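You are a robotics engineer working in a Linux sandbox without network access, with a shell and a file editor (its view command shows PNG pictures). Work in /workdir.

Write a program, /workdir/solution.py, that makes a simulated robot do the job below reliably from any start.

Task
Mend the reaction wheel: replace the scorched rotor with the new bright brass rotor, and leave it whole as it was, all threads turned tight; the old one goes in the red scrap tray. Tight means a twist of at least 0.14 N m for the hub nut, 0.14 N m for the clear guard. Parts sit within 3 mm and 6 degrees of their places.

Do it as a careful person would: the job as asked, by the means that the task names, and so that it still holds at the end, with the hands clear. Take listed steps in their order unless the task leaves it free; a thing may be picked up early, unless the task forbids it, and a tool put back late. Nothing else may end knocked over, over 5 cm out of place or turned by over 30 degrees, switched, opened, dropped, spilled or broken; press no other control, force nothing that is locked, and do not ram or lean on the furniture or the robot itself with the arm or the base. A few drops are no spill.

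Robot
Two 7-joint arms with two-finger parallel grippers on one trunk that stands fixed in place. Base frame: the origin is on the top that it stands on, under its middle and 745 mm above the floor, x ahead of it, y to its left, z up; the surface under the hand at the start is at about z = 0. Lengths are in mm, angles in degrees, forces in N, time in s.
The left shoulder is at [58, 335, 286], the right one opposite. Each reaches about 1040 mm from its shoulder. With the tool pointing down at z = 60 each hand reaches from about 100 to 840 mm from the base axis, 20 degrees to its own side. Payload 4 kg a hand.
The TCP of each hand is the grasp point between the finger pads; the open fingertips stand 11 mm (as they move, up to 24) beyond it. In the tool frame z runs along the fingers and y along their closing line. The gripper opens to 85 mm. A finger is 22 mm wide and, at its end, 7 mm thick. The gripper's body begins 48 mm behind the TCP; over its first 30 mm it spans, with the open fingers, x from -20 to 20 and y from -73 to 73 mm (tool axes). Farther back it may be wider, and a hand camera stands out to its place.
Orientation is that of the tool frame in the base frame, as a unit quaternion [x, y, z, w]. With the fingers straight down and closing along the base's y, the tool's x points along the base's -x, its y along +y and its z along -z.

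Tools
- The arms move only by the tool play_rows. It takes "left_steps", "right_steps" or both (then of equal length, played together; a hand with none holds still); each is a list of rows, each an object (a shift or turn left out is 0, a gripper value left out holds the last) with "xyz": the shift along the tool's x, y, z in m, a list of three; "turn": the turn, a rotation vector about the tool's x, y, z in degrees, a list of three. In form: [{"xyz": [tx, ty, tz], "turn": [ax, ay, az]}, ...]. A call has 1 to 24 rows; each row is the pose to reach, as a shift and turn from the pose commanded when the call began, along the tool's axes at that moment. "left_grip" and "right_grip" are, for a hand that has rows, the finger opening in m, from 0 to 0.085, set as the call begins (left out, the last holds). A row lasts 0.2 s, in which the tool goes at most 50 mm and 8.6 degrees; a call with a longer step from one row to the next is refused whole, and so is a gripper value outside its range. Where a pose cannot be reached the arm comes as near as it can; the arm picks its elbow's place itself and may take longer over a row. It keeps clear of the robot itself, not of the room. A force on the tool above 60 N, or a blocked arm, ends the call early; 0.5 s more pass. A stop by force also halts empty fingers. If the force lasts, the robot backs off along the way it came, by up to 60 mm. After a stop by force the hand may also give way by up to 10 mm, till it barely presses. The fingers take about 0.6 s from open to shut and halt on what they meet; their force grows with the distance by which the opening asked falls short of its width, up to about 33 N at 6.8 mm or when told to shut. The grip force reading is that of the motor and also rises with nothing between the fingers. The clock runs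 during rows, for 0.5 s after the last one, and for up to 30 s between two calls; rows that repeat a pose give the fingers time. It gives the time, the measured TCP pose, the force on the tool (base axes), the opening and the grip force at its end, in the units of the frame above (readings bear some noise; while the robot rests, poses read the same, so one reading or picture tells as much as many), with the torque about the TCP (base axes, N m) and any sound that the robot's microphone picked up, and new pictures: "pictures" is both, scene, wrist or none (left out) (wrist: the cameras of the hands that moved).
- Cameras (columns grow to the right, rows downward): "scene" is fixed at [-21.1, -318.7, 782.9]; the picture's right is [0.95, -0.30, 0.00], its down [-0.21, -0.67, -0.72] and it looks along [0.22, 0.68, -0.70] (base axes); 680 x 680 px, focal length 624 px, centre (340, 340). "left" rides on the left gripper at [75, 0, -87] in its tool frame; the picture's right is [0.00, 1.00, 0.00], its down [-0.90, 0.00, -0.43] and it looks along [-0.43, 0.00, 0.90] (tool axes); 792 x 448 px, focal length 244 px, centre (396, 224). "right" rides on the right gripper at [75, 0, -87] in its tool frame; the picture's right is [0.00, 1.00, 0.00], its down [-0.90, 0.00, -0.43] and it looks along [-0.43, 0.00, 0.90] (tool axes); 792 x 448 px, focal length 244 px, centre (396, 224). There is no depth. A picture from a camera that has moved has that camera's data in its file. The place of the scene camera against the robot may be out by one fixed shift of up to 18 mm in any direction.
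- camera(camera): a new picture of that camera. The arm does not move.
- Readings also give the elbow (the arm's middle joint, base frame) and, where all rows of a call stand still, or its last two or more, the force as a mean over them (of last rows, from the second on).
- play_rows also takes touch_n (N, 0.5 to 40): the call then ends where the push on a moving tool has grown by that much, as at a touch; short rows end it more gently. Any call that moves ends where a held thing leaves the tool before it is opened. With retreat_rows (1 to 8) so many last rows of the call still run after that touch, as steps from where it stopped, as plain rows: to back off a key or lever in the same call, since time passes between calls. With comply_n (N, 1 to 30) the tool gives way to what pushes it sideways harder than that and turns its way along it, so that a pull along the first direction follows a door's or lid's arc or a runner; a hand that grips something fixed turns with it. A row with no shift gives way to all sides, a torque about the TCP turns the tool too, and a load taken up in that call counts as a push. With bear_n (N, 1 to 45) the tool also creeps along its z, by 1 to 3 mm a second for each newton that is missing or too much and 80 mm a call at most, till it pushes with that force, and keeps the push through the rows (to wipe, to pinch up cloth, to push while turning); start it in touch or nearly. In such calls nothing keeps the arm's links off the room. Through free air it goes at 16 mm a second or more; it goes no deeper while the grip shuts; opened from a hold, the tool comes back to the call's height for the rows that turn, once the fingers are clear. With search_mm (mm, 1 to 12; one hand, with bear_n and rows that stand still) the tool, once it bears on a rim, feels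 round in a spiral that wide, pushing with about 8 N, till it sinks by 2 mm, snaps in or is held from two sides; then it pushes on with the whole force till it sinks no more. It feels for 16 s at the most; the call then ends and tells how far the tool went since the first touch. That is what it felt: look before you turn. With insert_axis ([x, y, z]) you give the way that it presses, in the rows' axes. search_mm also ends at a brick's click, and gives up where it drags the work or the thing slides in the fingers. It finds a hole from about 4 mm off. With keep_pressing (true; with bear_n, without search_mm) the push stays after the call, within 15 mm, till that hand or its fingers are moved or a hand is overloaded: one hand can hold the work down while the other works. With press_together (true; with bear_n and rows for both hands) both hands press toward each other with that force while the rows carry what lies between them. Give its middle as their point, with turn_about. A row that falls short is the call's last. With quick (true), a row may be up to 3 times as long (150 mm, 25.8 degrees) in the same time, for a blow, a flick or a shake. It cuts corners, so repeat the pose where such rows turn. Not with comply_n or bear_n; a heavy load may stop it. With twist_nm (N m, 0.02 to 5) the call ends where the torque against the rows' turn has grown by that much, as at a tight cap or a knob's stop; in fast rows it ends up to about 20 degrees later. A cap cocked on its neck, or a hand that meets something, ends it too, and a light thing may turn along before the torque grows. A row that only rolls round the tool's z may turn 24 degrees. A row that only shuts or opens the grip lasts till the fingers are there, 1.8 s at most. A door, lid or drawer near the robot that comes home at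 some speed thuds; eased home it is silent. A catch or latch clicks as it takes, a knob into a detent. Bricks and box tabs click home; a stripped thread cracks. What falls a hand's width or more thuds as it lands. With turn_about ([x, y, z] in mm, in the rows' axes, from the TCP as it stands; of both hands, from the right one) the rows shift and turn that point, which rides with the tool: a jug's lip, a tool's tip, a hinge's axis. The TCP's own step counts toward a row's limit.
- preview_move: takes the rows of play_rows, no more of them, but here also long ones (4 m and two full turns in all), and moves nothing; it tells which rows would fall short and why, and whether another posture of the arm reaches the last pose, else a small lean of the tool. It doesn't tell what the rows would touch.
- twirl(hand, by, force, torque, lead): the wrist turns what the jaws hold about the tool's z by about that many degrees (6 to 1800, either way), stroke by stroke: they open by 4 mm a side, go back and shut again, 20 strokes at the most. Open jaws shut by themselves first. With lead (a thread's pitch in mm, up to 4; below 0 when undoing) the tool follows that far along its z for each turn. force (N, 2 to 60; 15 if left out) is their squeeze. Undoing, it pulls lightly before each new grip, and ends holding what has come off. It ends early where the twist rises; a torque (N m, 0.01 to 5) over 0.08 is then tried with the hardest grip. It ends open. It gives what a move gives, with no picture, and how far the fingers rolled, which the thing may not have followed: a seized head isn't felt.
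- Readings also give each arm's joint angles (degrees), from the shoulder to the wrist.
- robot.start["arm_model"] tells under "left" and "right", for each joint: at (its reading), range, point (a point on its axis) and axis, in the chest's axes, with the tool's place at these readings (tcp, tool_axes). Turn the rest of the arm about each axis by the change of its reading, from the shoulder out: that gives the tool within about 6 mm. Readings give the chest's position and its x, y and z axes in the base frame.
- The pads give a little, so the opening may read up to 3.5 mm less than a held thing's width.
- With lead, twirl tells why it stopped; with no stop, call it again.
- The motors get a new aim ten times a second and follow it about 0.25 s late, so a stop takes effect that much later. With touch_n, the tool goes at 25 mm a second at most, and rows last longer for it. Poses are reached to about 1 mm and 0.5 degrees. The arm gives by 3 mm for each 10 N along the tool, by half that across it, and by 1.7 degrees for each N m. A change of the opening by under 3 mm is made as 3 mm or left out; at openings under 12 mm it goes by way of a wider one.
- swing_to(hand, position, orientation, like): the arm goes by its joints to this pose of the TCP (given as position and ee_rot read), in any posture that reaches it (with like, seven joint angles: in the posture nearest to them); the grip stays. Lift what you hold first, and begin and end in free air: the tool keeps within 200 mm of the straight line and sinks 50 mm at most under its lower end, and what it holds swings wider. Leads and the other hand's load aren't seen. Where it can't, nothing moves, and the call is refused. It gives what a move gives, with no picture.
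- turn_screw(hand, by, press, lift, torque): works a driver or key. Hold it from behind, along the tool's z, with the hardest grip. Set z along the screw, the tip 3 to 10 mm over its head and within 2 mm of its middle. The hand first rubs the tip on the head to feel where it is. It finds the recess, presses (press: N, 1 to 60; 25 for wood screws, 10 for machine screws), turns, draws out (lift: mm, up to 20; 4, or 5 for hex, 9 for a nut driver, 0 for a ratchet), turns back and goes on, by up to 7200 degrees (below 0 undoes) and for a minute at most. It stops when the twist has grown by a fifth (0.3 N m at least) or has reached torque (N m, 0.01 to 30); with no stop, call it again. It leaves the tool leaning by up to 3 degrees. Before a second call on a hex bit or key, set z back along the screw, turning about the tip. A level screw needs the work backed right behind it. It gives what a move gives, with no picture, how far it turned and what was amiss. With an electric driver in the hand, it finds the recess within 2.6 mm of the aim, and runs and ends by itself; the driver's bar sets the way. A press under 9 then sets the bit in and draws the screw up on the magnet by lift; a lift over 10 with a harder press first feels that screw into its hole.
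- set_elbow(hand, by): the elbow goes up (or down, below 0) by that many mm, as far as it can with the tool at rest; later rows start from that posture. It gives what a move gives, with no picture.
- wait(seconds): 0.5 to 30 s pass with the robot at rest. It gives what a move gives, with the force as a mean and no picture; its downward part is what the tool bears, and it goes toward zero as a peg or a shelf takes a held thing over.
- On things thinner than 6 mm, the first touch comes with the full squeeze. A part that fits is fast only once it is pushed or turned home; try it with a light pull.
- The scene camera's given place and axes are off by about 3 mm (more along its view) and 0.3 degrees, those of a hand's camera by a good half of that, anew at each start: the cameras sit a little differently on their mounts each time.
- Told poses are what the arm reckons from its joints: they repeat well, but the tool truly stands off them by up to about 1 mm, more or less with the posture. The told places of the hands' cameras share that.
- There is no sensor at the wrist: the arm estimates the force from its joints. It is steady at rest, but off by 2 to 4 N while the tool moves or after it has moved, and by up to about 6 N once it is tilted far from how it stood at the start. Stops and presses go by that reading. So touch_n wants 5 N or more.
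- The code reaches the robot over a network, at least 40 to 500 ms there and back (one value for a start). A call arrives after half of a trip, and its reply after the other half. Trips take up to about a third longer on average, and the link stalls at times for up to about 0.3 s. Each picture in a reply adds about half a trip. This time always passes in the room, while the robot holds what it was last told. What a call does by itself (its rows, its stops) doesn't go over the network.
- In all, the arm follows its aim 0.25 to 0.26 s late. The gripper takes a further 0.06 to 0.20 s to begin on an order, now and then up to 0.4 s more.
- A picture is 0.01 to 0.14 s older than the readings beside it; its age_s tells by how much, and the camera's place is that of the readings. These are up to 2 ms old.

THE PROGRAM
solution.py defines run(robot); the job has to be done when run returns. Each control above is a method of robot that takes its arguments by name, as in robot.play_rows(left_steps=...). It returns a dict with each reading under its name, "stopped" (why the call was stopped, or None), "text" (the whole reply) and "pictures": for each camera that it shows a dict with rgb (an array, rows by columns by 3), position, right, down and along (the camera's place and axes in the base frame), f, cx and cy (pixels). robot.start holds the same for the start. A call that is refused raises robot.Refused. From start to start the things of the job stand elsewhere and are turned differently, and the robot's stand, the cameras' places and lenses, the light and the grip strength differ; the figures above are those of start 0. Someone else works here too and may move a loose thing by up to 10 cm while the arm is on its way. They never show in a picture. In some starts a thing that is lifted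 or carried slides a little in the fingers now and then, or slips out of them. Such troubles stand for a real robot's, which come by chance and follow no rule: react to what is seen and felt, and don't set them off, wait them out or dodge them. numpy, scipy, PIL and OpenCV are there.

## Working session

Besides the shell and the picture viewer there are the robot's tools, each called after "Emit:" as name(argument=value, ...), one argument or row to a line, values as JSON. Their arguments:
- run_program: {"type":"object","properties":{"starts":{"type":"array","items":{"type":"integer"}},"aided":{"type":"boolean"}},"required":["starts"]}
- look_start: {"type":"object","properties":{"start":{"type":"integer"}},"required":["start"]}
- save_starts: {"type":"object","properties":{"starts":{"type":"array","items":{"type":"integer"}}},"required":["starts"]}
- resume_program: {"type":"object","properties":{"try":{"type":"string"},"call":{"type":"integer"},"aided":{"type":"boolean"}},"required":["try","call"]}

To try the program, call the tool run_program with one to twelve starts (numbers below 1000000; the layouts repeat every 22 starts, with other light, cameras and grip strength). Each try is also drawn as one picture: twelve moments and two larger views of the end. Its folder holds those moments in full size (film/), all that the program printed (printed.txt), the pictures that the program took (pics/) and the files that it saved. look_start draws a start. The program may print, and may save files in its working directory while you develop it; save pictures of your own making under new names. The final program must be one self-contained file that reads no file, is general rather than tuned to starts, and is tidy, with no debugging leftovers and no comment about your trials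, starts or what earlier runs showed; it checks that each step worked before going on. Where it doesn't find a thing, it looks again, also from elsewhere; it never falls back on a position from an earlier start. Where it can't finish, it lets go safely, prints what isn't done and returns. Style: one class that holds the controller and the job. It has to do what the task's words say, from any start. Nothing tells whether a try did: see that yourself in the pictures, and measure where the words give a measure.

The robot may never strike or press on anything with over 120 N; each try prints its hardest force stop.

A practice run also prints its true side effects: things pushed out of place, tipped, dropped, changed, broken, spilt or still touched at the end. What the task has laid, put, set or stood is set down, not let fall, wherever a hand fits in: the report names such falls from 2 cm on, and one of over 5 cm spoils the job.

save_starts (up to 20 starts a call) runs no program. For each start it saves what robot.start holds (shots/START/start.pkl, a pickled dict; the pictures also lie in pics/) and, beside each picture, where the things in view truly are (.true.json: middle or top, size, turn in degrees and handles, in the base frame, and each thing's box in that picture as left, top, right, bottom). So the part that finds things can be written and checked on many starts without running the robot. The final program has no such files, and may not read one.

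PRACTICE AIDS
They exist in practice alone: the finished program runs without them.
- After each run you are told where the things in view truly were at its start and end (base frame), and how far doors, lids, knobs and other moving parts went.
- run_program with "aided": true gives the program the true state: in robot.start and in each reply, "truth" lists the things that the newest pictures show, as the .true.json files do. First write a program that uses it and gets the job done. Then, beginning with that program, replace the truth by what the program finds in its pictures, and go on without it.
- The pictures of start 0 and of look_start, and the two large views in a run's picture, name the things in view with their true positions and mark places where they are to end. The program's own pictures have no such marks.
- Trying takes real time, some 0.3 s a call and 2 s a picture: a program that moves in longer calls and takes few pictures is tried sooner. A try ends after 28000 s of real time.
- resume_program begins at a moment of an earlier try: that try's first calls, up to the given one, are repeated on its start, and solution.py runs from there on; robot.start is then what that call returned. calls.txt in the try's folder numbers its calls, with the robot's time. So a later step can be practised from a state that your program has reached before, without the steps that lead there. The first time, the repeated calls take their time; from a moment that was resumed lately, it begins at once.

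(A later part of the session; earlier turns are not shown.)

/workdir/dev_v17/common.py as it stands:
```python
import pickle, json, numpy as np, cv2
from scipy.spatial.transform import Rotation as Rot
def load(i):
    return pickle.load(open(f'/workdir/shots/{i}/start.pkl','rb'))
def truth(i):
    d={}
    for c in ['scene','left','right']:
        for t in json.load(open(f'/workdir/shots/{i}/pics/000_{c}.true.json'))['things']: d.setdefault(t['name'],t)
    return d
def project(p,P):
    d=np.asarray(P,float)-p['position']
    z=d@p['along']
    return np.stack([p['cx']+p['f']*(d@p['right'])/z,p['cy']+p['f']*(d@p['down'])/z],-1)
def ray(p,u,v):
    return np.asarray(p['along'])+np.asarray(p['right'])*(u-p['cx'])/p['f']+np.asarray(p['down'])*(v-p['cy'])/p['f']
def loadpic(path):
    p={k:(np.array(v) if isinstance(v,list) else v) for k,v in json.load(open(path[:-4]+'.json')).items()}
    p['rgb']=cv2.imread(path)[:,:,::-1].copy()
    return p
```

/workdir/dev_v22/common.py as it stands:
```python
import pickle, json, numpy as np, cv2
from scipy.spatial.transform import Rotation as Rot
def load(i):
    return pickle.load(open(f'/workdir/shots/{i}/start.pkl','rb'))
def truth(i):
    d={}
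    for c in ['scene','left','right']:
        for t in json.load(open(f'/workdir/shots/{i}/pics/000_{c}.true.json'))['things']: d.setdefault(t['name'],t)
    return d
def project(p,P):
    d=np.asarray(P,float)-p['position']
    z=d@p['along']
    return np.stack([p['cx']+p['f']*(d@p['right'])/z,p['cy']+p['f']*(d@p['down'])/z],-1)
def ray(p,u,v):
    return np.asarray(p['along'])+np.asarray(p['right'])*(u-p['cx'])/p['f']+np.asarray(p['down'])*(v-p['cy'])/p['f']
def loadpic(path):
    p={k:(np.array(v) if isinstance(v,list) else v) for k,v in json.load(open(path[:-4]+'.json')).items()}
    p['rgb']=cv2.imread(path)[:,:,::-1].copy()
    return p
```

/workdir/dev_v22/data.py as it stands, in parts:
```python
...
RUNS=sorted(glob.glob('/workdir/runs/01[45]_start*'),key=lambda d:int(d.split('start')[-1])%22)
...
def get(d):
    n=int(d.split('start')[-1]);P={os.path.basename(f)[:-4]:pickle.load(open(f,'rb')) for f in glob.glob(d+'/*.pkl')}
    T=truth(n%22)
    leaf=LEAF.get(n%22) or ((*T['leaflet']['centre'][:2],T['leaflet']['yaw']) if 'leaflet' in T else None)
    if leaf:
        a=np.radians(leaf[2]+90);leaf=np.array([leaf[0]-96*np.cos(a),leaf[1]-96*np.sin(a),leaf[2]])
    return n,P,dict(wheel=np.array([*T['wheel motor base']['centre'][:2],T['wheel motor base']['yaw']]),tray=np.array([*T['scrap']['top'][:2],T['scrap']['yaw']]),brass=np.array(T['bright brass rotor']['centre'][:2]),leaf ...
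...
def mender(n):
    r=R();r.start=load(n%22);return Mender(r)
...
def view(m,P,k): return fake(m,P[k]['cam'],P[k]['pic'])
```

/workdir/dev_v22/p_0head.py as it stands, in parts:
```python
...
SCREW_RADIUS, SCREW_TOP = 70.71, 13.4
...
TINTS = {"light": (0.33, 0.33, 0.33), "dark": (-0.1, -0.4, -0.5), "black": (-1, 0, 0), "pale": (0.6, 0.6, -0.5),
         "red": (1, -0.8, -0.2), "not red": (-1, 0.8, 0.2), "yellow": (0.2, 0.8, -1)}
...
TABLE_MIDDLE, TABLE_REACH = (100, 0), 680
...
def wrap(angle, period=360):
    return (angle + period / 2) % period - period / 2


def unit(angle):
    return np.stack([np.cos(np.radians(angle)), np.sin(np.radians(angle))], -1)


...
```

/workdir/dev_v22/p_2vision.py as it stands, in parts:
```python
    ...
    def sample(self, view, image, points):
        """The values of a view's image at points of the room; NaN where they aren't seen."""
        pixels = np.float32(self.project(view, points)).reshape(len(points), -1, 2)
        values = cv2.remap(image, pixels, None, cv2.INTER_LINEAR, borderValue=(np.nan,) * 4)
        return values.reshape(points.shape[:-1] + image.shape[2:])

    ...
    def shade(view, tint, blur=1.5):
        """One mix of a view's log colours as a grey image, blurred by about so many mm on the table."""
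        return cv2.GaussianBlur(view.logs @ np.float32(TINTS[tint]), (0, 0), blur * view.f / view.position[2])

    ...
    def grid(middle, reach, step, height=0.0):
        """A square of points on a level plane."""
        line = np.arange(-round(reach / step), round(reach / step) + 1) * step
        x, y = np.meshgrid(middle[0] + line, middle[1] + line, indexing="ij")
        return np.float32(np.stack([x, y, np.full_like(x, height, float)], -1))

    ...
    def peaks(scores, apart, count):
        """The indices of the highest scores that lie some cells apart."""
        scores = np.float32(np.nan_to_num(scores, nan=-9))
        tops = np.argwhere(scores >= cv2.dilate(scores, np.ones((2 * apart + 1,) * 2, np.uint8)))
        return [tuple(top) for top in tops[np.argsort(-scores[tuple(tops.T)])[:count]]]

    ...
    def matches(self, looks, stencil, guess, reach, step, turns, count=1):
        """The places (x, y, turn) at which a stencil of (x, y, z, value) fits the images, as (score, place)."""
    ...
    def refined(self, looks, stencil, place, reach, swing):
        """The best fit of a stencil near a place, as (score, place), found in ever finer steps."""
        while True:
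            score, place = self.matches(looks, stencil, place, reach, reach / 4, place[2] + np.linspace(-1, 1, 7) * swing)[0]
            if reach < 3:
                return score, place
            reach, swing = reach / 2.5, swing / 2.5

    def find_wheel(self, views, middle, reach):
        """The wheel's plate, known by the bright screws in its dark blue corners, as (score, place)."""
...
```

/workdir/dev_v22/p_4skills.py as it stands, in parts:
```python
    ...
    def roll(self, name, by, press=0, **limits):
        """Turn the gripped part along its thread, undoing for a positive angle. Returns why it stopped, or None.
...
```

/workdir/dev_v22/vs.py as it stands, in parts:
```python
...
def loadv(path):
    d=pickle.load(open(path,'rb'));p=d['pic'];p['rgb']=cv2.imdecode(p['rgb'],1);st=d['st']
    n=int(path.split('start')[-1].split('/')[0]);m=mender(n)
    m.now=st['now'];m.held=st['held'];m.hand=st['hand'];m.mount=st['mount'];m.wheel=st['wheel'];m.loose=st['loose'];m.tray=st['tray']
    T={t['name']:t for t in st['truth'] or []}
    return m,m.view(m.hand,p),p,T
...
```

View /workdir/tmp/s.png

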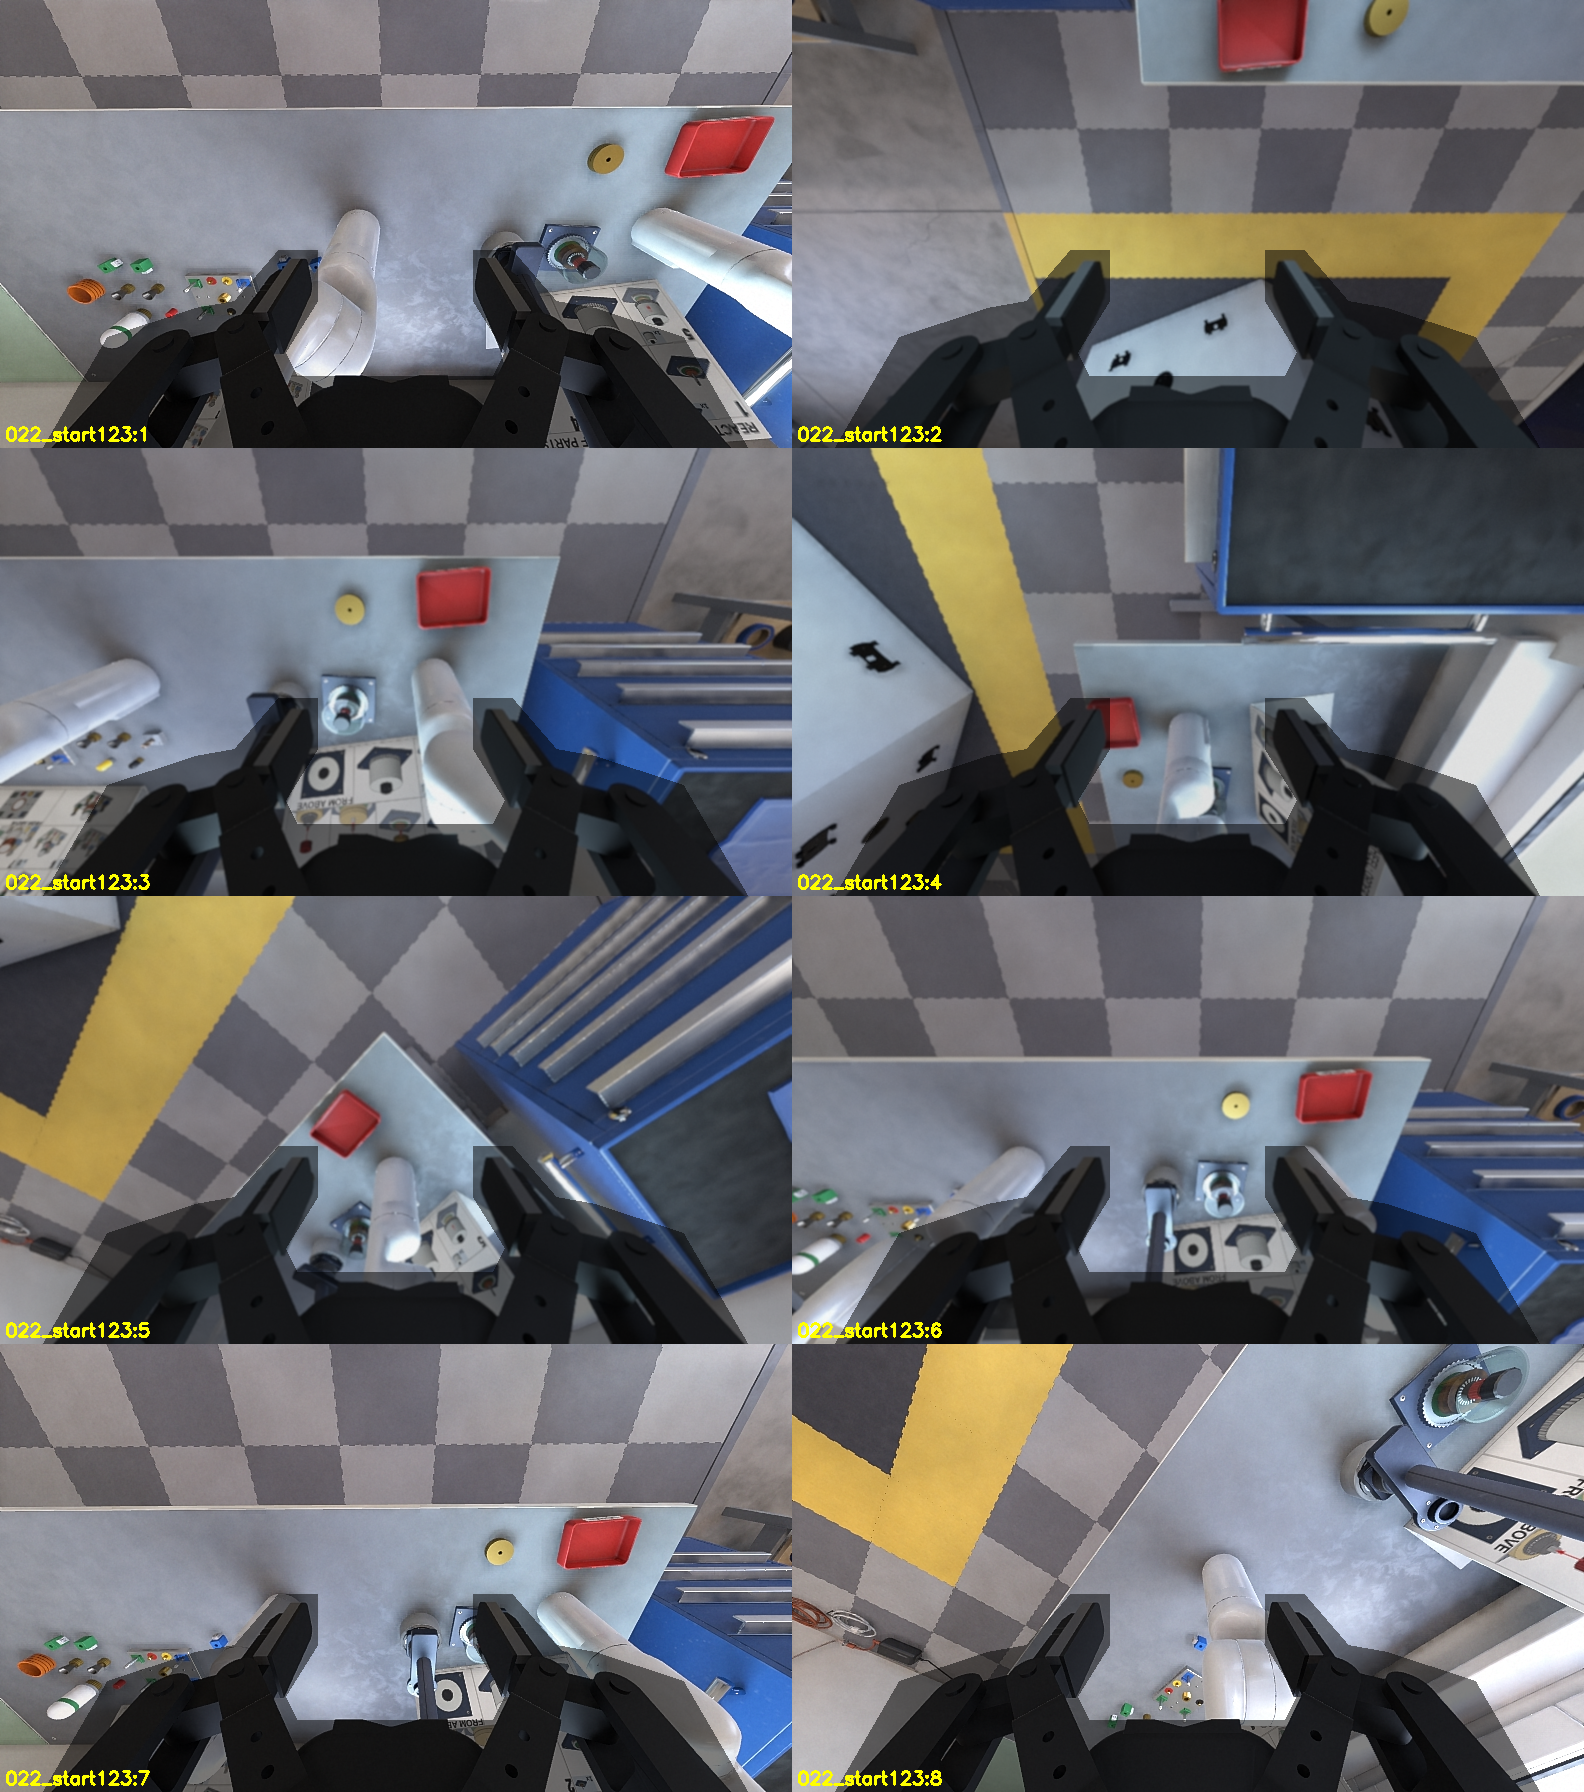

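```bash
cd /workdir; cat dev/data.py; cat dev/vs.py; nproc; python3 - <<'E'
import sys; sys.path.insert(0,'/workdir/dev')
from common import *
import numpy as np
for i in range(22):
    t=truth(i); g=lambda n: np.array(t[n]['centre'][:2]) if n in t else np.full(2,np.nan)
    w=g('wheel motor base'); print(i,w,np.linalg.norm(w-g('red scrap tray')).round(),np.linalg.norm(w-g('bright brass rotor')).round(),np.linalg.norm(w-g('leaflet')).round(), end=' | ')
E
```

```text
from common import *
import glob,os
np.set_printoptions(precision=2,suppress=True,linewidth=220)
RUNS=sorted(glob.glob('/workdir/runs/01[45]_start*'),key=lambda d:int(d.split('start')[-1])%22)
LEAF={2:(-242,-310,75),13:(-213,-208,99)}
def get(d):
    n=int(d.split('start')[-1]);P={os.path.basename(f)[:-4]:pickle.load(open(f,'rb')) for f in glob.glob(d+'/*.pkl')}
    T=truth(n%22)
    leaf=LEAF.get(n%22) or ((*T['leaflet']['centre'][:2],T['leaflet']['yaw']) if 'leaflet' in T else None)
    if leaf:
        a=np.radians(leaf[2]+90);leaf=np.array([leaf[0]-96*np.cos(a),leaf[1]-96*np.sin(a),leaf[2]])
    return n,P,dict(wheel=np.array([*T['wheel motor base']['centre'][:2],T['wheel motor base']['yaw']]),tray=np.array([*T['scrap']['top'][:2],T['scrap']['yaw']]),brass=np.array(T['bright brass rotor']['centre'][:2]),leaf=leaf)
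exec(''.join(open(f).read() for f in sorted(glob.glob('/workdir/dev/p_*.py'))))
class R: pass
def mender(n):
    r=R();r.start=load(n%22);return Mender(r)
def fake(m,h,p,w=85):
    s=m.robot.start;q=s['pictures'][h];A=lambda p:np.stack([p[k] for k in('right','down','along')],1)
    R0=Rot.from_quat(s[h+'_ee_rot']).as_matrix();off=R0.T@(q['position']-s[h+'_position']);Rm=A(p)@A(q).T@R0
    Rm=Rot.from_matrix(Rm);m.now=dict(m.now,**{h+'_position':p['position']-Rm.apply(off),h+'_ee_rot':Rm.as_quat(),h+'_gripper_width':w});m.hand=h
    return m.view(h,p)
def view(m,P,k): return fake(m,P[k]['cam'],P[k]['pic'])
from data import *
def loadv(path):
    d=pickle.load(open(path,'rb'));p=d['pic'];p['rgb']=cv2.imdecode(p['rgb'],1);st=d['st']
    n=int(path.split('start')[-1].split('/')[0]);m=mender(n)
    m.now=st['now'];m.held=st['held'];m.hand=st['hand'];m.mount=st['mount'];m.wheel=st['wheel'];m.loose=st['loose'];m.tray=st['tray']
    T={t['name']:t for t in st['truth'] or []}
    return m,m.view(m.hand,p),p,T
if __name__=='__main__':
    import sys
    ims=[]
    for a in sys.argv[2:]:
        r,k=a.split(':');m,v,p,T=loadv(f'/workdir/runs/{r}/v{int(k):03d}.pkl')
        im=p['rgb'][:,:,::-1].copy();im[np.isnan(v.logs[...,0])]//=2;cv2.putText(im,a,(5,440),0,.6,(0,255,255),2);ims.append(im)
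    c=int(sys.argv[1])
    while len(ims)%c: ims.append(ims[0]*0)
    out=np.vstack([np.hstack(ims[k:k+c]) for k in range(0,len(ims),c)])
    if out.shape[1]>2000: out=cv2.resize(out,None,fx=2000/out.shape[1],fy=2000/out.shape[1],interpolation=cv2.INTER_AREA)
    cv2.imwrite('/workdir/tmp/s.png',out)
2
0 [189. 367.] nan 301.0 214.0 | 1 [249. 186.] 270.0 220.0 239.0 | 2 [  53. -179.] 337.0 125.0 nan | 3 [247. 320.] 205.0 211.0 249.0 | 4 [179. 140.] 204.0 169.0 295.0 | 5 [140.  85.] 267.0 145.0 262.0 | 6 [179. 223.] 215.0 175.0 329.0 | 7 [282. 233.] 196.0 170.0 256.0 | 8 [258. 322.] 209.0 267.0 265.0 | 9 [140.  21.] 203.0 140.0 nan | 10 [   1. -583.] 163.0 354.0 nan | 11 [261. 220.] 212.0 166.0 277.0 | 12 [265. 308.] 268.0 241.0 241.0 | 13 [   6. -141.] 311.0 207.0 nan | 14 [344. 312.] 233.0 353.0 267.0 | 15 [330. 275.] 179.0 276.0 228.0 | 16 [358. 367.] 236.0 223.0 247.0 | 17 [243. 153.] 174.0 229.0 254.0 | 18 [271. 233.] 233.0 213.0 263.0 | 19 [195. 220.] 314.0 161.0 276.0 | 20 [175. 239.] 183.0 185.0 207.0 | 21 [162. 194.] 336.0 160.0 311.0 | 
```

```bash
cd /workdir/dev; cat > t26.py <<'E'
# learn what the wheel looks like from afar
from vs import *
import sys
def sets():
    for d in RUNS:
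        n,P,T=get(d);m=mender(n)
        yield str(n),m,[view(m,P,k) for k in P if k.startswith(('up_','back_')) or k=='rest'],T['wheel']
    for r in sorted(glob.glob('/workdir/runs/022_start*'))+sorted(glob.glob('/workdir/runs/01[78]_start*'))+sorted(glob.glob('/workdir/runs/0[23][5-9]_start*')):
        V=[]
        if not os.path.exists(f'{r}/v004.pkl'): continue
        for k in range(1,5):
            m,v,p,T=loadv(f'{r}/v{k:03d}.pkl');V.append(v)
        n=int(r.split('start')[1]);t=truth(n%22)['wheel motor base']
        yield r.split('/')[-1],m,V,np.array([*t['centre'][:2],t['yaw']])
if __name__=='__main__':
  rows={}
  for name,m,V,w in sets():
    s,w=m.find_wheel(V,w,8)
    for v in V:
        if not np.isfinite(m.sample(v,v.logs,np.array([[[*w[:2],12]]],np.float32))).all(): continue
        for tint in ('pale','light','yellow'):
            im=m.shade(v,tint,1.0)
            def at(pts):
                pts=np.array(pts,float);P=Rotation.from_euler('z',w[2],degrees=True).apply(pts)+[*w[:2],0]
                return m.sample(v,im,np.float32(P[None]))[0]
            plate=np.nanmedian(at([(a*x,b*y,12) for x,y in((56,42),(42,56),(44,42),(54,30),(30,54)) for a in(-1,1) for b in(-1,1)]))
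            for key,pts in {'screw':[(50*a,50*b,13.4) for a in(-1,1) for b in(-1,1)],'table':[(*(80*unit(a)),0) for a in range(0,360,90)],
                **{f'r{r}z{z}':[(*(r*unit(a)),z) for a in range(0,360,30)] for r,z in((0,98),(10,98),(22,84),(28,78),(25,46),(30,22),(34,22),(38,22),(41,20),(43,14),(46,12),(50,12))}}.items():
                rows.setdefault((tint,key),[]).append(np.nanmean(at(pts))-plate)
  for k,v in rows.items(): print(k,np.nanpercentile(v,[10,50,90]).round(2))
E
time python3 t26.py 2>&1 | grep -v -i warn | grep "^("
```

```text
('pale', 'screw') [0.01 0.44 0.68]
('pale', 'table') [-0.02  0.34  0.44]
('pale', 'r0z98') [-0.03  0.02  0.18]
('pale', 'r10z98') [-0.02  0.03  0.16]
('pale', 'r22z84') [-0.05  0.09  0.22]
('pale', 'r28z78') [0.01 0.13 0.26]
('pale', 'r25z46') [-0.1   0.03  0.1 ]
('pale', 'r30z22') [-0.07  0.1   0.22]
('pale', 'r34z22') [0.   0.2  0.32]
('pale', 'r38z22') [0.03 0.22 0.34]
('pale', 'r41z20') [0.01 0.16 0.31]
('pale', 'r43z14') [-0.08  0.06  0.25]
('pale', 'r46z12') [-0.1   0.02  0.12]
('pale', 'r50z12') [-0.11 -0.02  0.05]
('light', 'screw') [-0.01  0.37  0.66]
('light', 'table') [-0.06  0.28  0.39]
('light', 'r0z98') [-0.29 -0.19  0.14]
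('light', 'r10z98') [-0.27 -0.18  0.1 ]
('light', 'r22z84') [-0.25 -0.1   0.03]
('light', 'r28z78') [-0.19 -0.03  0.13]
('light', 'r25z46') [-0.46 -0.34 -0.14]
('light', 'r30z22') [-0.29 -0.13  0.02]
('light', 'r34z22') [-0.13  0.03  0.22]
('light', 'r38z22') [-0.08  0.07  0.22]
('light', 'r41z20') [-0.1   0.04  0.21]
('light', 'r43z14') [-0.19 -0.06  0.15]
('light', 'r46z12') [-0.2  -0.07  0.04]
('light', 'r50z12') [-0.2  -0.1   0.03]
('yellow', 'screw') [-0.    0.2   0.27]
('yellow', 'table') [0.02 0.18 0.22]
('yellow', 'r0z98') [0.05 0.17 0.23]
('yellow', 'r10z98') [0.05 0.17 0.22]
('yellow', 'r22z84') [0.05 0.2  0.28]
('yellow', 'r28z78') [0.05 0.2  0.28]
('yellow', 'r25z46') [0.08 0.29 0.37]
('yellow', 'r30z22') [0.08 0.24 0.32]
('yellow', 'r34z22') [0.07 0.21 0.28]
('yellow', 'r38z22') [0.05 0.19 0.26]
('yellow', 'r41z20') [0.03 0.17 0.24]
('yellow', 'r43z14') [0.02 0.13 0.19]
('yellow', 'r46z12') [0.01 0.09 0.14]
('yellow', 'r50z12') [-0.    0.06  0.1 ]
real	0m5.447s
user	0m5.169s
sys	0m0.364s
```

```bash
cd /workdir/dev; cat > t27.py <<'E'
from t26 import *
def stencil(extra,screw=3):
    q=[(50,50,SCREW_TOP,screw)]
    for x,y,z,v in ((56, 42, 12, 0), (44, 42, 12, 0), (54, 30, 12, 0), (54, 14, 12, 0), (72, 45, 6, 1), (72, 15, 6, 1))+extra: q+=[(x,y,z,v),(y,x,z,v)]
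    return np.array([(x*a,y*b,z,v) for x,y,z,v in q for a in(-1,1) for b in(-1,1)],float)
TINTS['y3']=(0.6,2.4,-3);TINTS['mix']=(0.8,1.4,-1.5);TINTS['y2']=(0.5,1.6,-2)
VAR=[('pale',stencil(())),('pale',stencil(((34,14,22,1),))),('y3',stencil(((34,14,22,1),(21,9,46,1.5)),1)),('mix',stencil(((34,14,22,1),(21,9,46,1)),2)),('y2',stencil(((34,14,22,1),(21,9,46,1.5)),1.5))]
def cands(m,looks,middle,reach):
    cells, turns = m.grid(middle, reach + SCREW_RADIUS, 2.5, SCREW_TOP), np.arange(0, 90, 3)
    votes = np.zeros((len(turns), *cells.shape[:2]), np.float32)
    for view, image in looks:
        flat = np.nan_to_num(m.sample(view, image, cells), nan=9)
        dots = cv2.morphologyEx(flat, cv2.MORPH_TOPHAT, cv2.getStructuringElement(cv2.MORPH_ELLIPSE, (7, 7)))
        dots = cv2.dilate(np.minimum(dots, 0.4), np.ones((2, 2), np.uint8))
        for vote, turn in zip(votes, turns):
            shifts = np.round(SCREW_RADIUS * unit(turn + np.arange(45, 360, 90)) / 2.5).astype(int)
            four = np.array([np.roll(dots, -shift, (0, 1)) for shift in shifts])
            vote += np.maximum(four.sum(0) - 2 * four.max(0), 0)
    return [(cells[top],turns[votes[:, top[0], top[1]].argmax()]) for top in m.peaks(votes.max(0), 3, 50)]
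if __name__=='__main__':
  for name,m,V,w in sets():
    C=cands(m,[(v,m.shade(v,'pale',1.0)) for v in V],TABLE_MIDDLE,TABLE_REACH)
    rank=next((k for k,(c,t) in enumerate(C) if np.linalg.norm(c[:2]-w[:2])<8),-1)
    C=[(c,t) for c,t in C if np.linalg.norm(c[:2]-w[:2])>15]
    o=''
    for tint,st in VAR:
        looks=[(v,m.shade(v,tint,1.0)) for v in V]
        false=max(m.matches(looks,st,c,4,2,t+np.arange(-2,3,2))[0][0] for c,t in C)
        o+=f' | {m.refined(looks,st,w,6,5)[0]:.2f} {false:.2f}'
    print(name[-9:],rank,o,flush=True)
E
time python3 t27.py 2>&1 | grep -v -i warn | head -60
```

```text
22 0  | 1.23 0.12 | 1.04 0.09 | 2.06 0.05 | 1.58 0.09 | 1.78 0.05
23 0  | 1.25 0.09 | 1.13 0.07 | 1.98 0.08 | 1.66 0.09 | 1.76 0.06
2 0  | 0.40 0.10 | 0.37 0.06 | 0.55 0.03 | 0.48 0.05 | 0.50 0.03
25 0  | 1.40 0.07 | 1.14 0.08 | 2.10 0.06 | 1.69 0.08 | 1.88 0.06
4 0  | 0.80 0.09 | 0.68 0.10 | 1.43 0.06 | 0.95 0.13 | 1.09 0.07
5 0  | 0.85 0.08 | 0.75 0.06 | 1.40 0.06 | 1.08 0.04 | 1.21 0.04
6 0  | 0.70 0.07 | 0.59 0.04 | 1.76 0.05 | 0.99 0.04 | 1.40 0.03
7 0  | 1.46 0.10 | 1.35 0.09 | 2.17 0.15 | 1.79 0.15 | 1.92 0.11
8 0  | 0.98 0.07 | 0.87 0.06 | 1.63 0.03 | 1.23 0.09 | 1.40 0.03
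9 0  | 0.77 0.07 | 0.61 0.05 | 1.34 0.05 | 0.88 0.05 | 1.12 0.04
32 0  | 0.54 0.05 | 0.43 0.04 | 0.75 0.01 | 0.57 0.04 | 0.70 0.02
11 0  | 1.39 0.08 | 1.22 0.07 | 2.27 0.05 | 1.86 0.09 | 2.09 0.04
12 0  | 1.18 0.07 | 1.05 0.06 | 1.88 0.09 | 1.49 0.08 | 1.65 0.09
13 -1  | 0.19 0.09 | 0.18 0.11 | 0.61 0.11 | 0.27 0.07 | 0.37 0.09
14 0  | 1.31 0.10 | 1.14 0.07 | 1.94 0.09 | 1.61 0.05 | 1.74 0.06
15 0  | 1.33 0.07 | 1.15 0.07 | 1.98 0.10 | 1.53 0.11 | 1.74 0.10
16 0  | 1.34 0.11 | 1.18 0.08 | 2.00 0.06 | 1.46 0.06 | 1.77 0.04
17 0  | 1.35 0.10 | 1.23 0.10 | 2.40 0.14 | 1.96 0.16 | 2.19 0.14
18 0  | 1.66 0.07 | 1.47 0.05 | 2.15 0.11 | 1.84 0.07 | 1.95 0.08
19 0  | 0.82 0.09 | 0.74 0.08 | 1.64 0.15 | 1.07 0.10 | 1.31 0.10
20 0  | 0.96 0.08 | 0.87 0.07 | 1.37 0.08 | 1.07 0.09 | 1.14 0.07
21 0  | 1.19 0.08 | 1.04 0.07 | 1.79 0.08 | 1.54 0.08 | 1.60 0.06
_start110 0  | 0.80 0.06 | 0.68 0.06 | 1.43 0.06 | 1.05 0.11 | 1.21 0.05
_start112 0  | 0.36 0.08 | 0.34 0.05 | 0.58 0.08 | 0.43 0.07 | 0.41 0.06
_start114 0  | 0.69 0.06 | 0.58 0.06 | 1.26 0.06 | 0.98 0.08 | 1.08 0.06
_start115 0  | 0.69 0.07 | 0.60 0.07 | 1.12 0.08 | 0.84 0.04 | 0.97 0.06
_start118 0  | 1.10 0.10 | 0.97 0.08 | 1.34 0.04 | 1.20 0.06 | 1.23 0.03
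_start119 0  | 0.86 0.05 | 0.67 0.04 | 1.07 0.04 | 0.83 0.03 | 0.93 0.04
_start122 0  | 1.02 0.07 | 0.87 0.07 | 1.34 0.05 | 1.15 0.08 | 1.18 0.05
_start123 1  | 0.12 0.06 | 0.12 0.04 | 0.52 0.07 | 0.22 0.05 | 0.33 0.06
_start127 0  | 1.05 0.06 | 1.01 0.07 | 1.96 0.09 | 1.63 0.13 | 1.78 0.10
_start128 0  | 0.68 0.09 | 0.66 0.08 | 1.35 0.17 | 0.94 0.10 | 1.10 0.13
_start130 0  | 0.73 0.07 | 0.58 0.06 | 1.04 0.06 | 0.72 0.06 | 0.86 0.05
17_start1 0  | 0.89 0.05 | 0.80 0.04 | 1.64 0.06 | 1.18 0.06 | 1.43 0.04
7_start10 0  | 0.53 0.08 | 0.44 0.06 | 0.84 0.03 | 0.63 0.06 | 0.76 0.02
7_start16 0  | 1.26 0.08 | 1.11 0.05 | 1.67 0.06 | 1.38 0.04 | 1.50 0.04
7_start17 0  | 0.89 0.10 | 0.82 0.09 | 1.75 0.10 | 1.38 0.12 | 1.56 0.10
17_start2 0  | 0.41 0.07 | 0.38 0.04 | 0.58 0.08 | 0.51 0.04 | 0.53 0.04
17_start5 0  | 0.81 0.08 | 0.73 0.07 | 1.15 0.06 | 0.98 0.08 | 1.04 0.05
18_start0 0  | 1.11 0.09 | 0.92 0.06 | 1.55 0.10 | 1.31 0.07 | 1.37 0.07
18_start1 0  | 0.87 0.06 | 0.78 0.04 | 1.66 0.05 | 1.17 0.05 | 1.44 0.05
8_start10 0  | 0.57 0.05 | 0.48 0.05 | 0.85 0.02 | 0.67 0.04 | 0.77 0.02
18_start2 0  | 0.39 0.10 | 0.35 0.08 | 0.57 0.17 | 0.50 0.12 | 0.52 0.13
18_start3 0  | 0.97 0.05 | 0.82 0.06 | 1.31 0.06 | 1.09 0.06 | 1.10 0.05
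18_start5 0  | 0.88 0.08 | 0.78 0.06 | 1.12 0.06 | 0.99 0.09 | 1.02 0.05
real	0m23.433s
user	0m23.309s
sys	0m0.481s
```

```bash
cd /workdir/dev; cat > t28.py <<'E'
from t27 import *
import time
st=VAR[2][1]
q=[(x,y,z,v) for x,y,z,v in ((52,36,12,0),(54,14,12,0),(74,30,6,1),(26,11,34,1.2))]
rough=np.array([(x*a,y*b,z,v) for X,Y,z,v in q for x,y in((X,Y),(Y,X)) for a in(-1,1) for b in(-1,1)],float)
for name,m,V,w in sets():
    looks=[(v,m.shade(v,'y3',1.0)) for v in V]
    o=''
    for s,step,turns in ((st,7,np.arange(0,90,15)),(rough,8,np.arange(0,90,15))):
        t=time.time();C=m.matches(looks,s,TABLE_MIDDLE,TABLE_REACH,step,turns,count=10)
        o+=f' | {next((k for k,(s,c) in enumerate(C) if np.linalg.norm(c[:2]-w[:2])<12),-1)} {C[0][0]:.2f} {C[1][0]:.2f} {time.time()-t:.1f}s'
        if s is st:
            F=sorted((m.refined(looks,st,c,8,10) for _,c in C[:4]),key=lambda f:-f[0]); o+=f' -> {F[0][0]:.2f} {F[1][0]:.2f} e={np.linalg.norm(F[0][1][:2]-w[:2]):.0f} {wrap(F[0][1][2]-w[2],90):.0f}'
    print(name[-9:],o,flush=True)
E
time python3 t28.py 2>&1 | grep -v -i warn | head -60
```

```text
22  | 0 1.29 0.29 2.0s -> 2.06 0.30 e=2 0 | 0 2.16 0.28 0.7s
23  | 0 1.22 0.25 2.0s -> 1.99 0.26 e=1 0 | 0 1.68 0.26 0.7s
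2  | 0 0.41 0.30 2.0s -> 0.56 0.31 e=2 1 | 0 0.60 0.36 0.8s
25  | 0 1.11 0.23 2.3s -> 2.10 0.25 e=2 -1 | 0 1.87 0.29 0.9s
4  | 0 1.29 0.27 2.3s -> 1.44 0.33 e=2 -0 | 0 1.64 0.35 0.9s
5  | 0 0.88 0.24 2.3s -> 1.40 0.26 e=3 0 | 0 1.22 0.28 0.8s
6  | 0 1.68 0.23 2.2s -> 1.77 0.23 e=1 1 | 0 2.08 0.24 0.9s
7  | 0 1.25 0.28 2.3s -> 2.17 0.32 e=2 -0 | 0 1.98 0.36 0.8s
8  | 0 1.57 0.24 2.2s -> 1.63 0.25 e=1 -1 | 0 1.63 0.30 0.8s
9  | 0 0.81 0.42 2.3s -> 1.34 0.47 e=2 1 | 0 1.34 0.43 1.0s
32  | 0 0.61 0.40 2.5s -> 0.75 0.43 e=4 -1 | 0 0.78 0.51 0.8s
11  | 0 1.92 0.23 2.3s -> 2.27 0.25 e=2 0 | 0 2.09 0.25 0.8s
12  | 0 1.50 0.24 2.3s -> 1.89 0.25 e=1 -0 | 0 1.62 0.28 0.9s
13  | 0 0.49 0.34 2.4s -> 0.61 0.35 e=2 2 | 0 0.69 0.38 0.9s
14  | 0 1.55 0.25 2.3s -> 1.94 0.26 e=2 1 | 0 1.81 0.36 0.9s
15  | 0 1.10 0.22 2.3s -> 1.99 0.24 e=3 0 | 0 1.87 0.40 0.8s
16  | 0 1.59 0.28 2.2s -> 2.00 0.31 e=1 1 | 0 1.78 0.33 0.8s
17  | 0 1.77 0.25 2.3s -> 2.40 0.27 e=1 1 | 0 2.48 0.33 0.9s
18  | 0 1.26 0.26 2.3s -> 2.15 0.26 e=3 -0 | 0 1.84 0.30 0.9s
19  | 0 1.24 0.36 2.6s -> 1.64 0.39 e=2 0 | 0 1.72 0.37 0.9s
20  | 0 1.29 0.23 2.3s -> 1.38 0.24 e=2 -1 | 0 1.44 0.24 0.9s
21  | 0 1.47 0.39 2.4s -> 1.79 0.41 e=2 -0 | 0 1.71 0.38 0.9s
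_start110  | 0 0.90 0.26 1.9s -> 1.43 0.28 e=4 1 | 0 1.57 0.28 0.8s
_start112  | 0 0.50 0.28 1.7s -> 0.58 0.29 e=4 0 | 0 0.68 0.29 0.7s
_start114  | 0 1.02 0.25 1.7s -> 1.26 0.27 e=3 1 | 0 1.35 0.26 0.6s
_start115  | 0 0.73 0.22 1.7s -> 1.11 0.25 e=1 0 | 0 1.09 0.30 0.7s
_start118  | 0 1.23 0.22 1.7s -> 1.34 0.25 e=1 1 | 0 1.31 0.29 0.7s
_start119  | 0 0.62 0.44 1.9s -> 1.08 0.47 e=2 0 | 0 1.11 0.42 0.7s
_start122  | 0 1.03 0.22 1.7s -> 1.34 0.25 e=1 0 | 0 1.26 0.26 0.6s
_start123  | 0 0.49 0.34 1.7s -> 0.53 0.36 e=1 1 | 0 0.69 0.36 0.7s
_start127  | 0 1.40 0.26 1.9s -> 1.96 0.27 e=2 -1 | 0 2.00 0.24 0.7s
_start128  | 0 0.88 0.24 1.8s -> 1.35 0.27 e=1 -1 | 0 1.35 0.35 0.6s
_start130  | 0 0.95 0.20 1.6s -> 1.04 0.24 e=3 -0 | 0 1.07 0.25 0.7s
17_start1  | 0 0.97 0.23 1.8s -> 1.65 0.25 e=1 -1 | 0 1.39 0.26 0.7s
7_start10  | 0 0.71 0.29 1.8s -> 0.84 0.34 e=4 0 | 0 0.81 0.35 0.6s
7_start16  | 0 1.33 0.24 1.6s -> 1.67 0.27 e=3 0 | 0 1.44 0.27 0.6s
7_start17  | 0 1.26 0.24 1.6s -> 1.75 0.28 e=2 0 | 0 1.84 0.33 0.6s
17_start2  | 0 0.44 0.31 1.7s -> 0.58 0.33 e=2 0 | 0 0.60 0.33 0.7s
17_start5  | 0 0.79 0.24 1.8s -> 1.15 0.26 e=4 -0 | 0 1.03 0.28 0.6s
18_start0  | 0 1.00 0.25 1.7s -> 1.56 0.28 e=1 -0 | 0 1.51 0.23 0.6s
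18_start1  | 0 0.98 0.22 1.7s -> 1.66 0.25 e=2 -1 | 0 1.40 0.27 0.6s
8_start10  | 0 0.71 0.30 1.7s -> 0.85 0.31 e=3 -1 | 0 0.84 0.38 0.6s
18_start2  | 0 0.44 0.31 1.8s -> 0.57 0.32 e=1 0 | 0 0.58 0.32 0.7s
18_start3  | 0 0.88 0.23 1.8s -> 1.31 0.25 e=3 1 | 0 1.25 0.25 0.7s
18_start5  | 0 0.78 0.24 1.8s -> 1.13 0.26 e=4 0 | 0 1.01 0.28 0.7s
real	2m8.868s
user	2m13.352s
sys	0m5.794s
```

```bash
cd /workdir/dev; cat > t28.py <<'E'
from t27 import *
import time
st=VAR[2][1];sp=VAR[0][1]
for name,m,V,w in sets():
    looks=[(v,m.shade(v,'y3',1.0)) for v in V];pale=[(v,m.shade(v,'pale',1.0)) for v in V]
    C=m.matches(looks,st,TABLE_MIDDLE,TABLE_REACH,8,np.arange(0,90,15),count=6)
    F=[m.refined(looks,st,c,8,10) for _,c in C]
    G=sorted(((np.sqrt(s*m.refined(pale,sp,c,2.5,2)[0]),s,c) for s,c in F),key=lambda f:-f[0])
    print(name[-9:],f'{G[0][0]:.2f} {G[1][0]:.2f} e={np.linalg.norm(G[0][2][:2]-w[:2]):.0f}',G[1][2].round(),F[1][1].round(),flush=True)
E
time python3 t28.py 2>&1 | grep -v -i warn | head -60
```

```text
22 1.59 0.10 e=2 [451. 614.  13.] [173.  80.  51.]
23 1.59 0.09 e=1 [-195. -238.   14.] [ 50. 202.  29.]
2 0.47 0.21 e=2 [-189. -201.   76.] [ 180. -226.   44.]
25 1.70 0.13 e=2 [237.  29.  14.] [ 94. 199.  68.]
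4 0.93 0.13 e=2 [453.   5.  15.] [453.   5.  15.]
5 1.09 0.10 e=3 [237. -76.   9.] [ 73. 203.  25.]
6 1.11 0.06 e=1 [290. -74.  60.] [ 30. 189.  -6.]
7 1.78 0.11 e=3 [469.  79.  44.] [181. 351.  76.]
8 1.27 0.10 e=1 [209.  -7.  75.] [ 20. 239.  78.]
9 1.02 0.08 e=2 [752. 517.  33.] [279. -14.  60.]
32 0.62 0.10 e=4 [-204. -305.   -1.] [ 244. -331.   78.]
11 1.78 0.09 e=2 [391.  54.  61.] [124. 152.  20.]
12 1.41 0.10 e=1 [323. 157.  37.] [ 80. 176.  71.]
13 0.20 0.08 e=2 [ 124. -637.   85.] [ 222. -166.   72.]
14 1.58 0.19 e=2 [438. 286.  75.] [ 54. 137.  25.]
15 1.61 0.12 e=3 [361.  92.  35.] [ 83. 194.  62.]
16 1.64 0.10 e=1 [367. 145.  36.] [187. 225.   6.]
17 1.80 0.09 e=1 [432.  78.   1.] [106.  -3.  22.]
18 1.88 0.15 e=3 [320.   4.   6.] [ 74. 217.  64.]
19 1.15 0.10 e=2 [306.  62.  39.] [308. 338.  -1.]
20 1.15 0.13 e=2 [171.  88.  59.] [ 21. 180.  -9.]
21 1.44 0.10 e=2 [438.  72.  48.] [220. 338.  61.]
_start110 1.06 0.08 e=4 [448. 611.   0.] [173.  82.  79.]
_start112 0.42 0.12 e=4 [-197. -198.   -3.] [ 180. -226.   77.]
_start114 0.92 0.11 e=3 [440. 199.   8.] [ 30. 163.  75.]
_start115 0.88 0.09 e=1 [394.  43.  45.] [ 71. 208.  21.]
_start118 1.21 0.11 e=1 [213.  -1.  76.] [ 26. 240.  12.]
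_start119 0.97 0.11 e=2 [ 141. -507.    1.] [282. -18.  74.]
_start122 1.17 0.08 e=1 [323. 158.  38.] [ 80. 179.  76.]
_start123 0.14 0.11 e=1 [-198. -258.   -1.] [ 219. -170.   36.]
_start127 1.44 0.13 e=2 [467. 102.  74.] [108.  -1.  73.]
_start128 0.95 0.19 e=1 [324.   5.   9.] [ 76. 214.  76.]
_start130 0.88 0.12 e=3 [175.  86.  58.] [ 26. 179.  41.]
17_start1 1.21 0.07 e=1 [ 230. -115.   60.] [ 48. 206.  43.]
7_start10 0.67 0.07 e=4 [-77. 174.  78.] [ 243. -335.   77.]
7_start16 1.45 0.10 e=3 [365. 142.  40.] [186. 242.  11.]
7_start17 1.25 0.09 e=2 [466. 223.   0.] [105.  -2.  21.]
17_start2 0.49 0.21 e=2 [-190. -202.   76.] [ 186. -226.   58.]
17_start5 0.97 0.08 e=4 [236. -65.  -4.] [ 73. 203.  25.]
18_start0 1.31 0.07 e=1 [ 304. -512.   51.] [174.  80.  56.]
18_start1 1.21 0.07 e=2 [ 230. -114.   59.] [ 48. 206.  42.]
8_start10 0.70 0.08 e=3 [ 243. -316.   14.] [ 243. -316.   14.]
18_start2 0.47 0.21 e=2 [-186. -203.   76.] [ 180. -227.   44.]
18_start3 1.11 0.12 e=2 [196.  75.  58.] [ 94. 200.  56.]
18_start5 1.00 0.08 e=4 [236. -65.  -4.] [ 73. 203.  25.]
real	1m14.229s
user	1m16.290s
sys	0m3.648s
```

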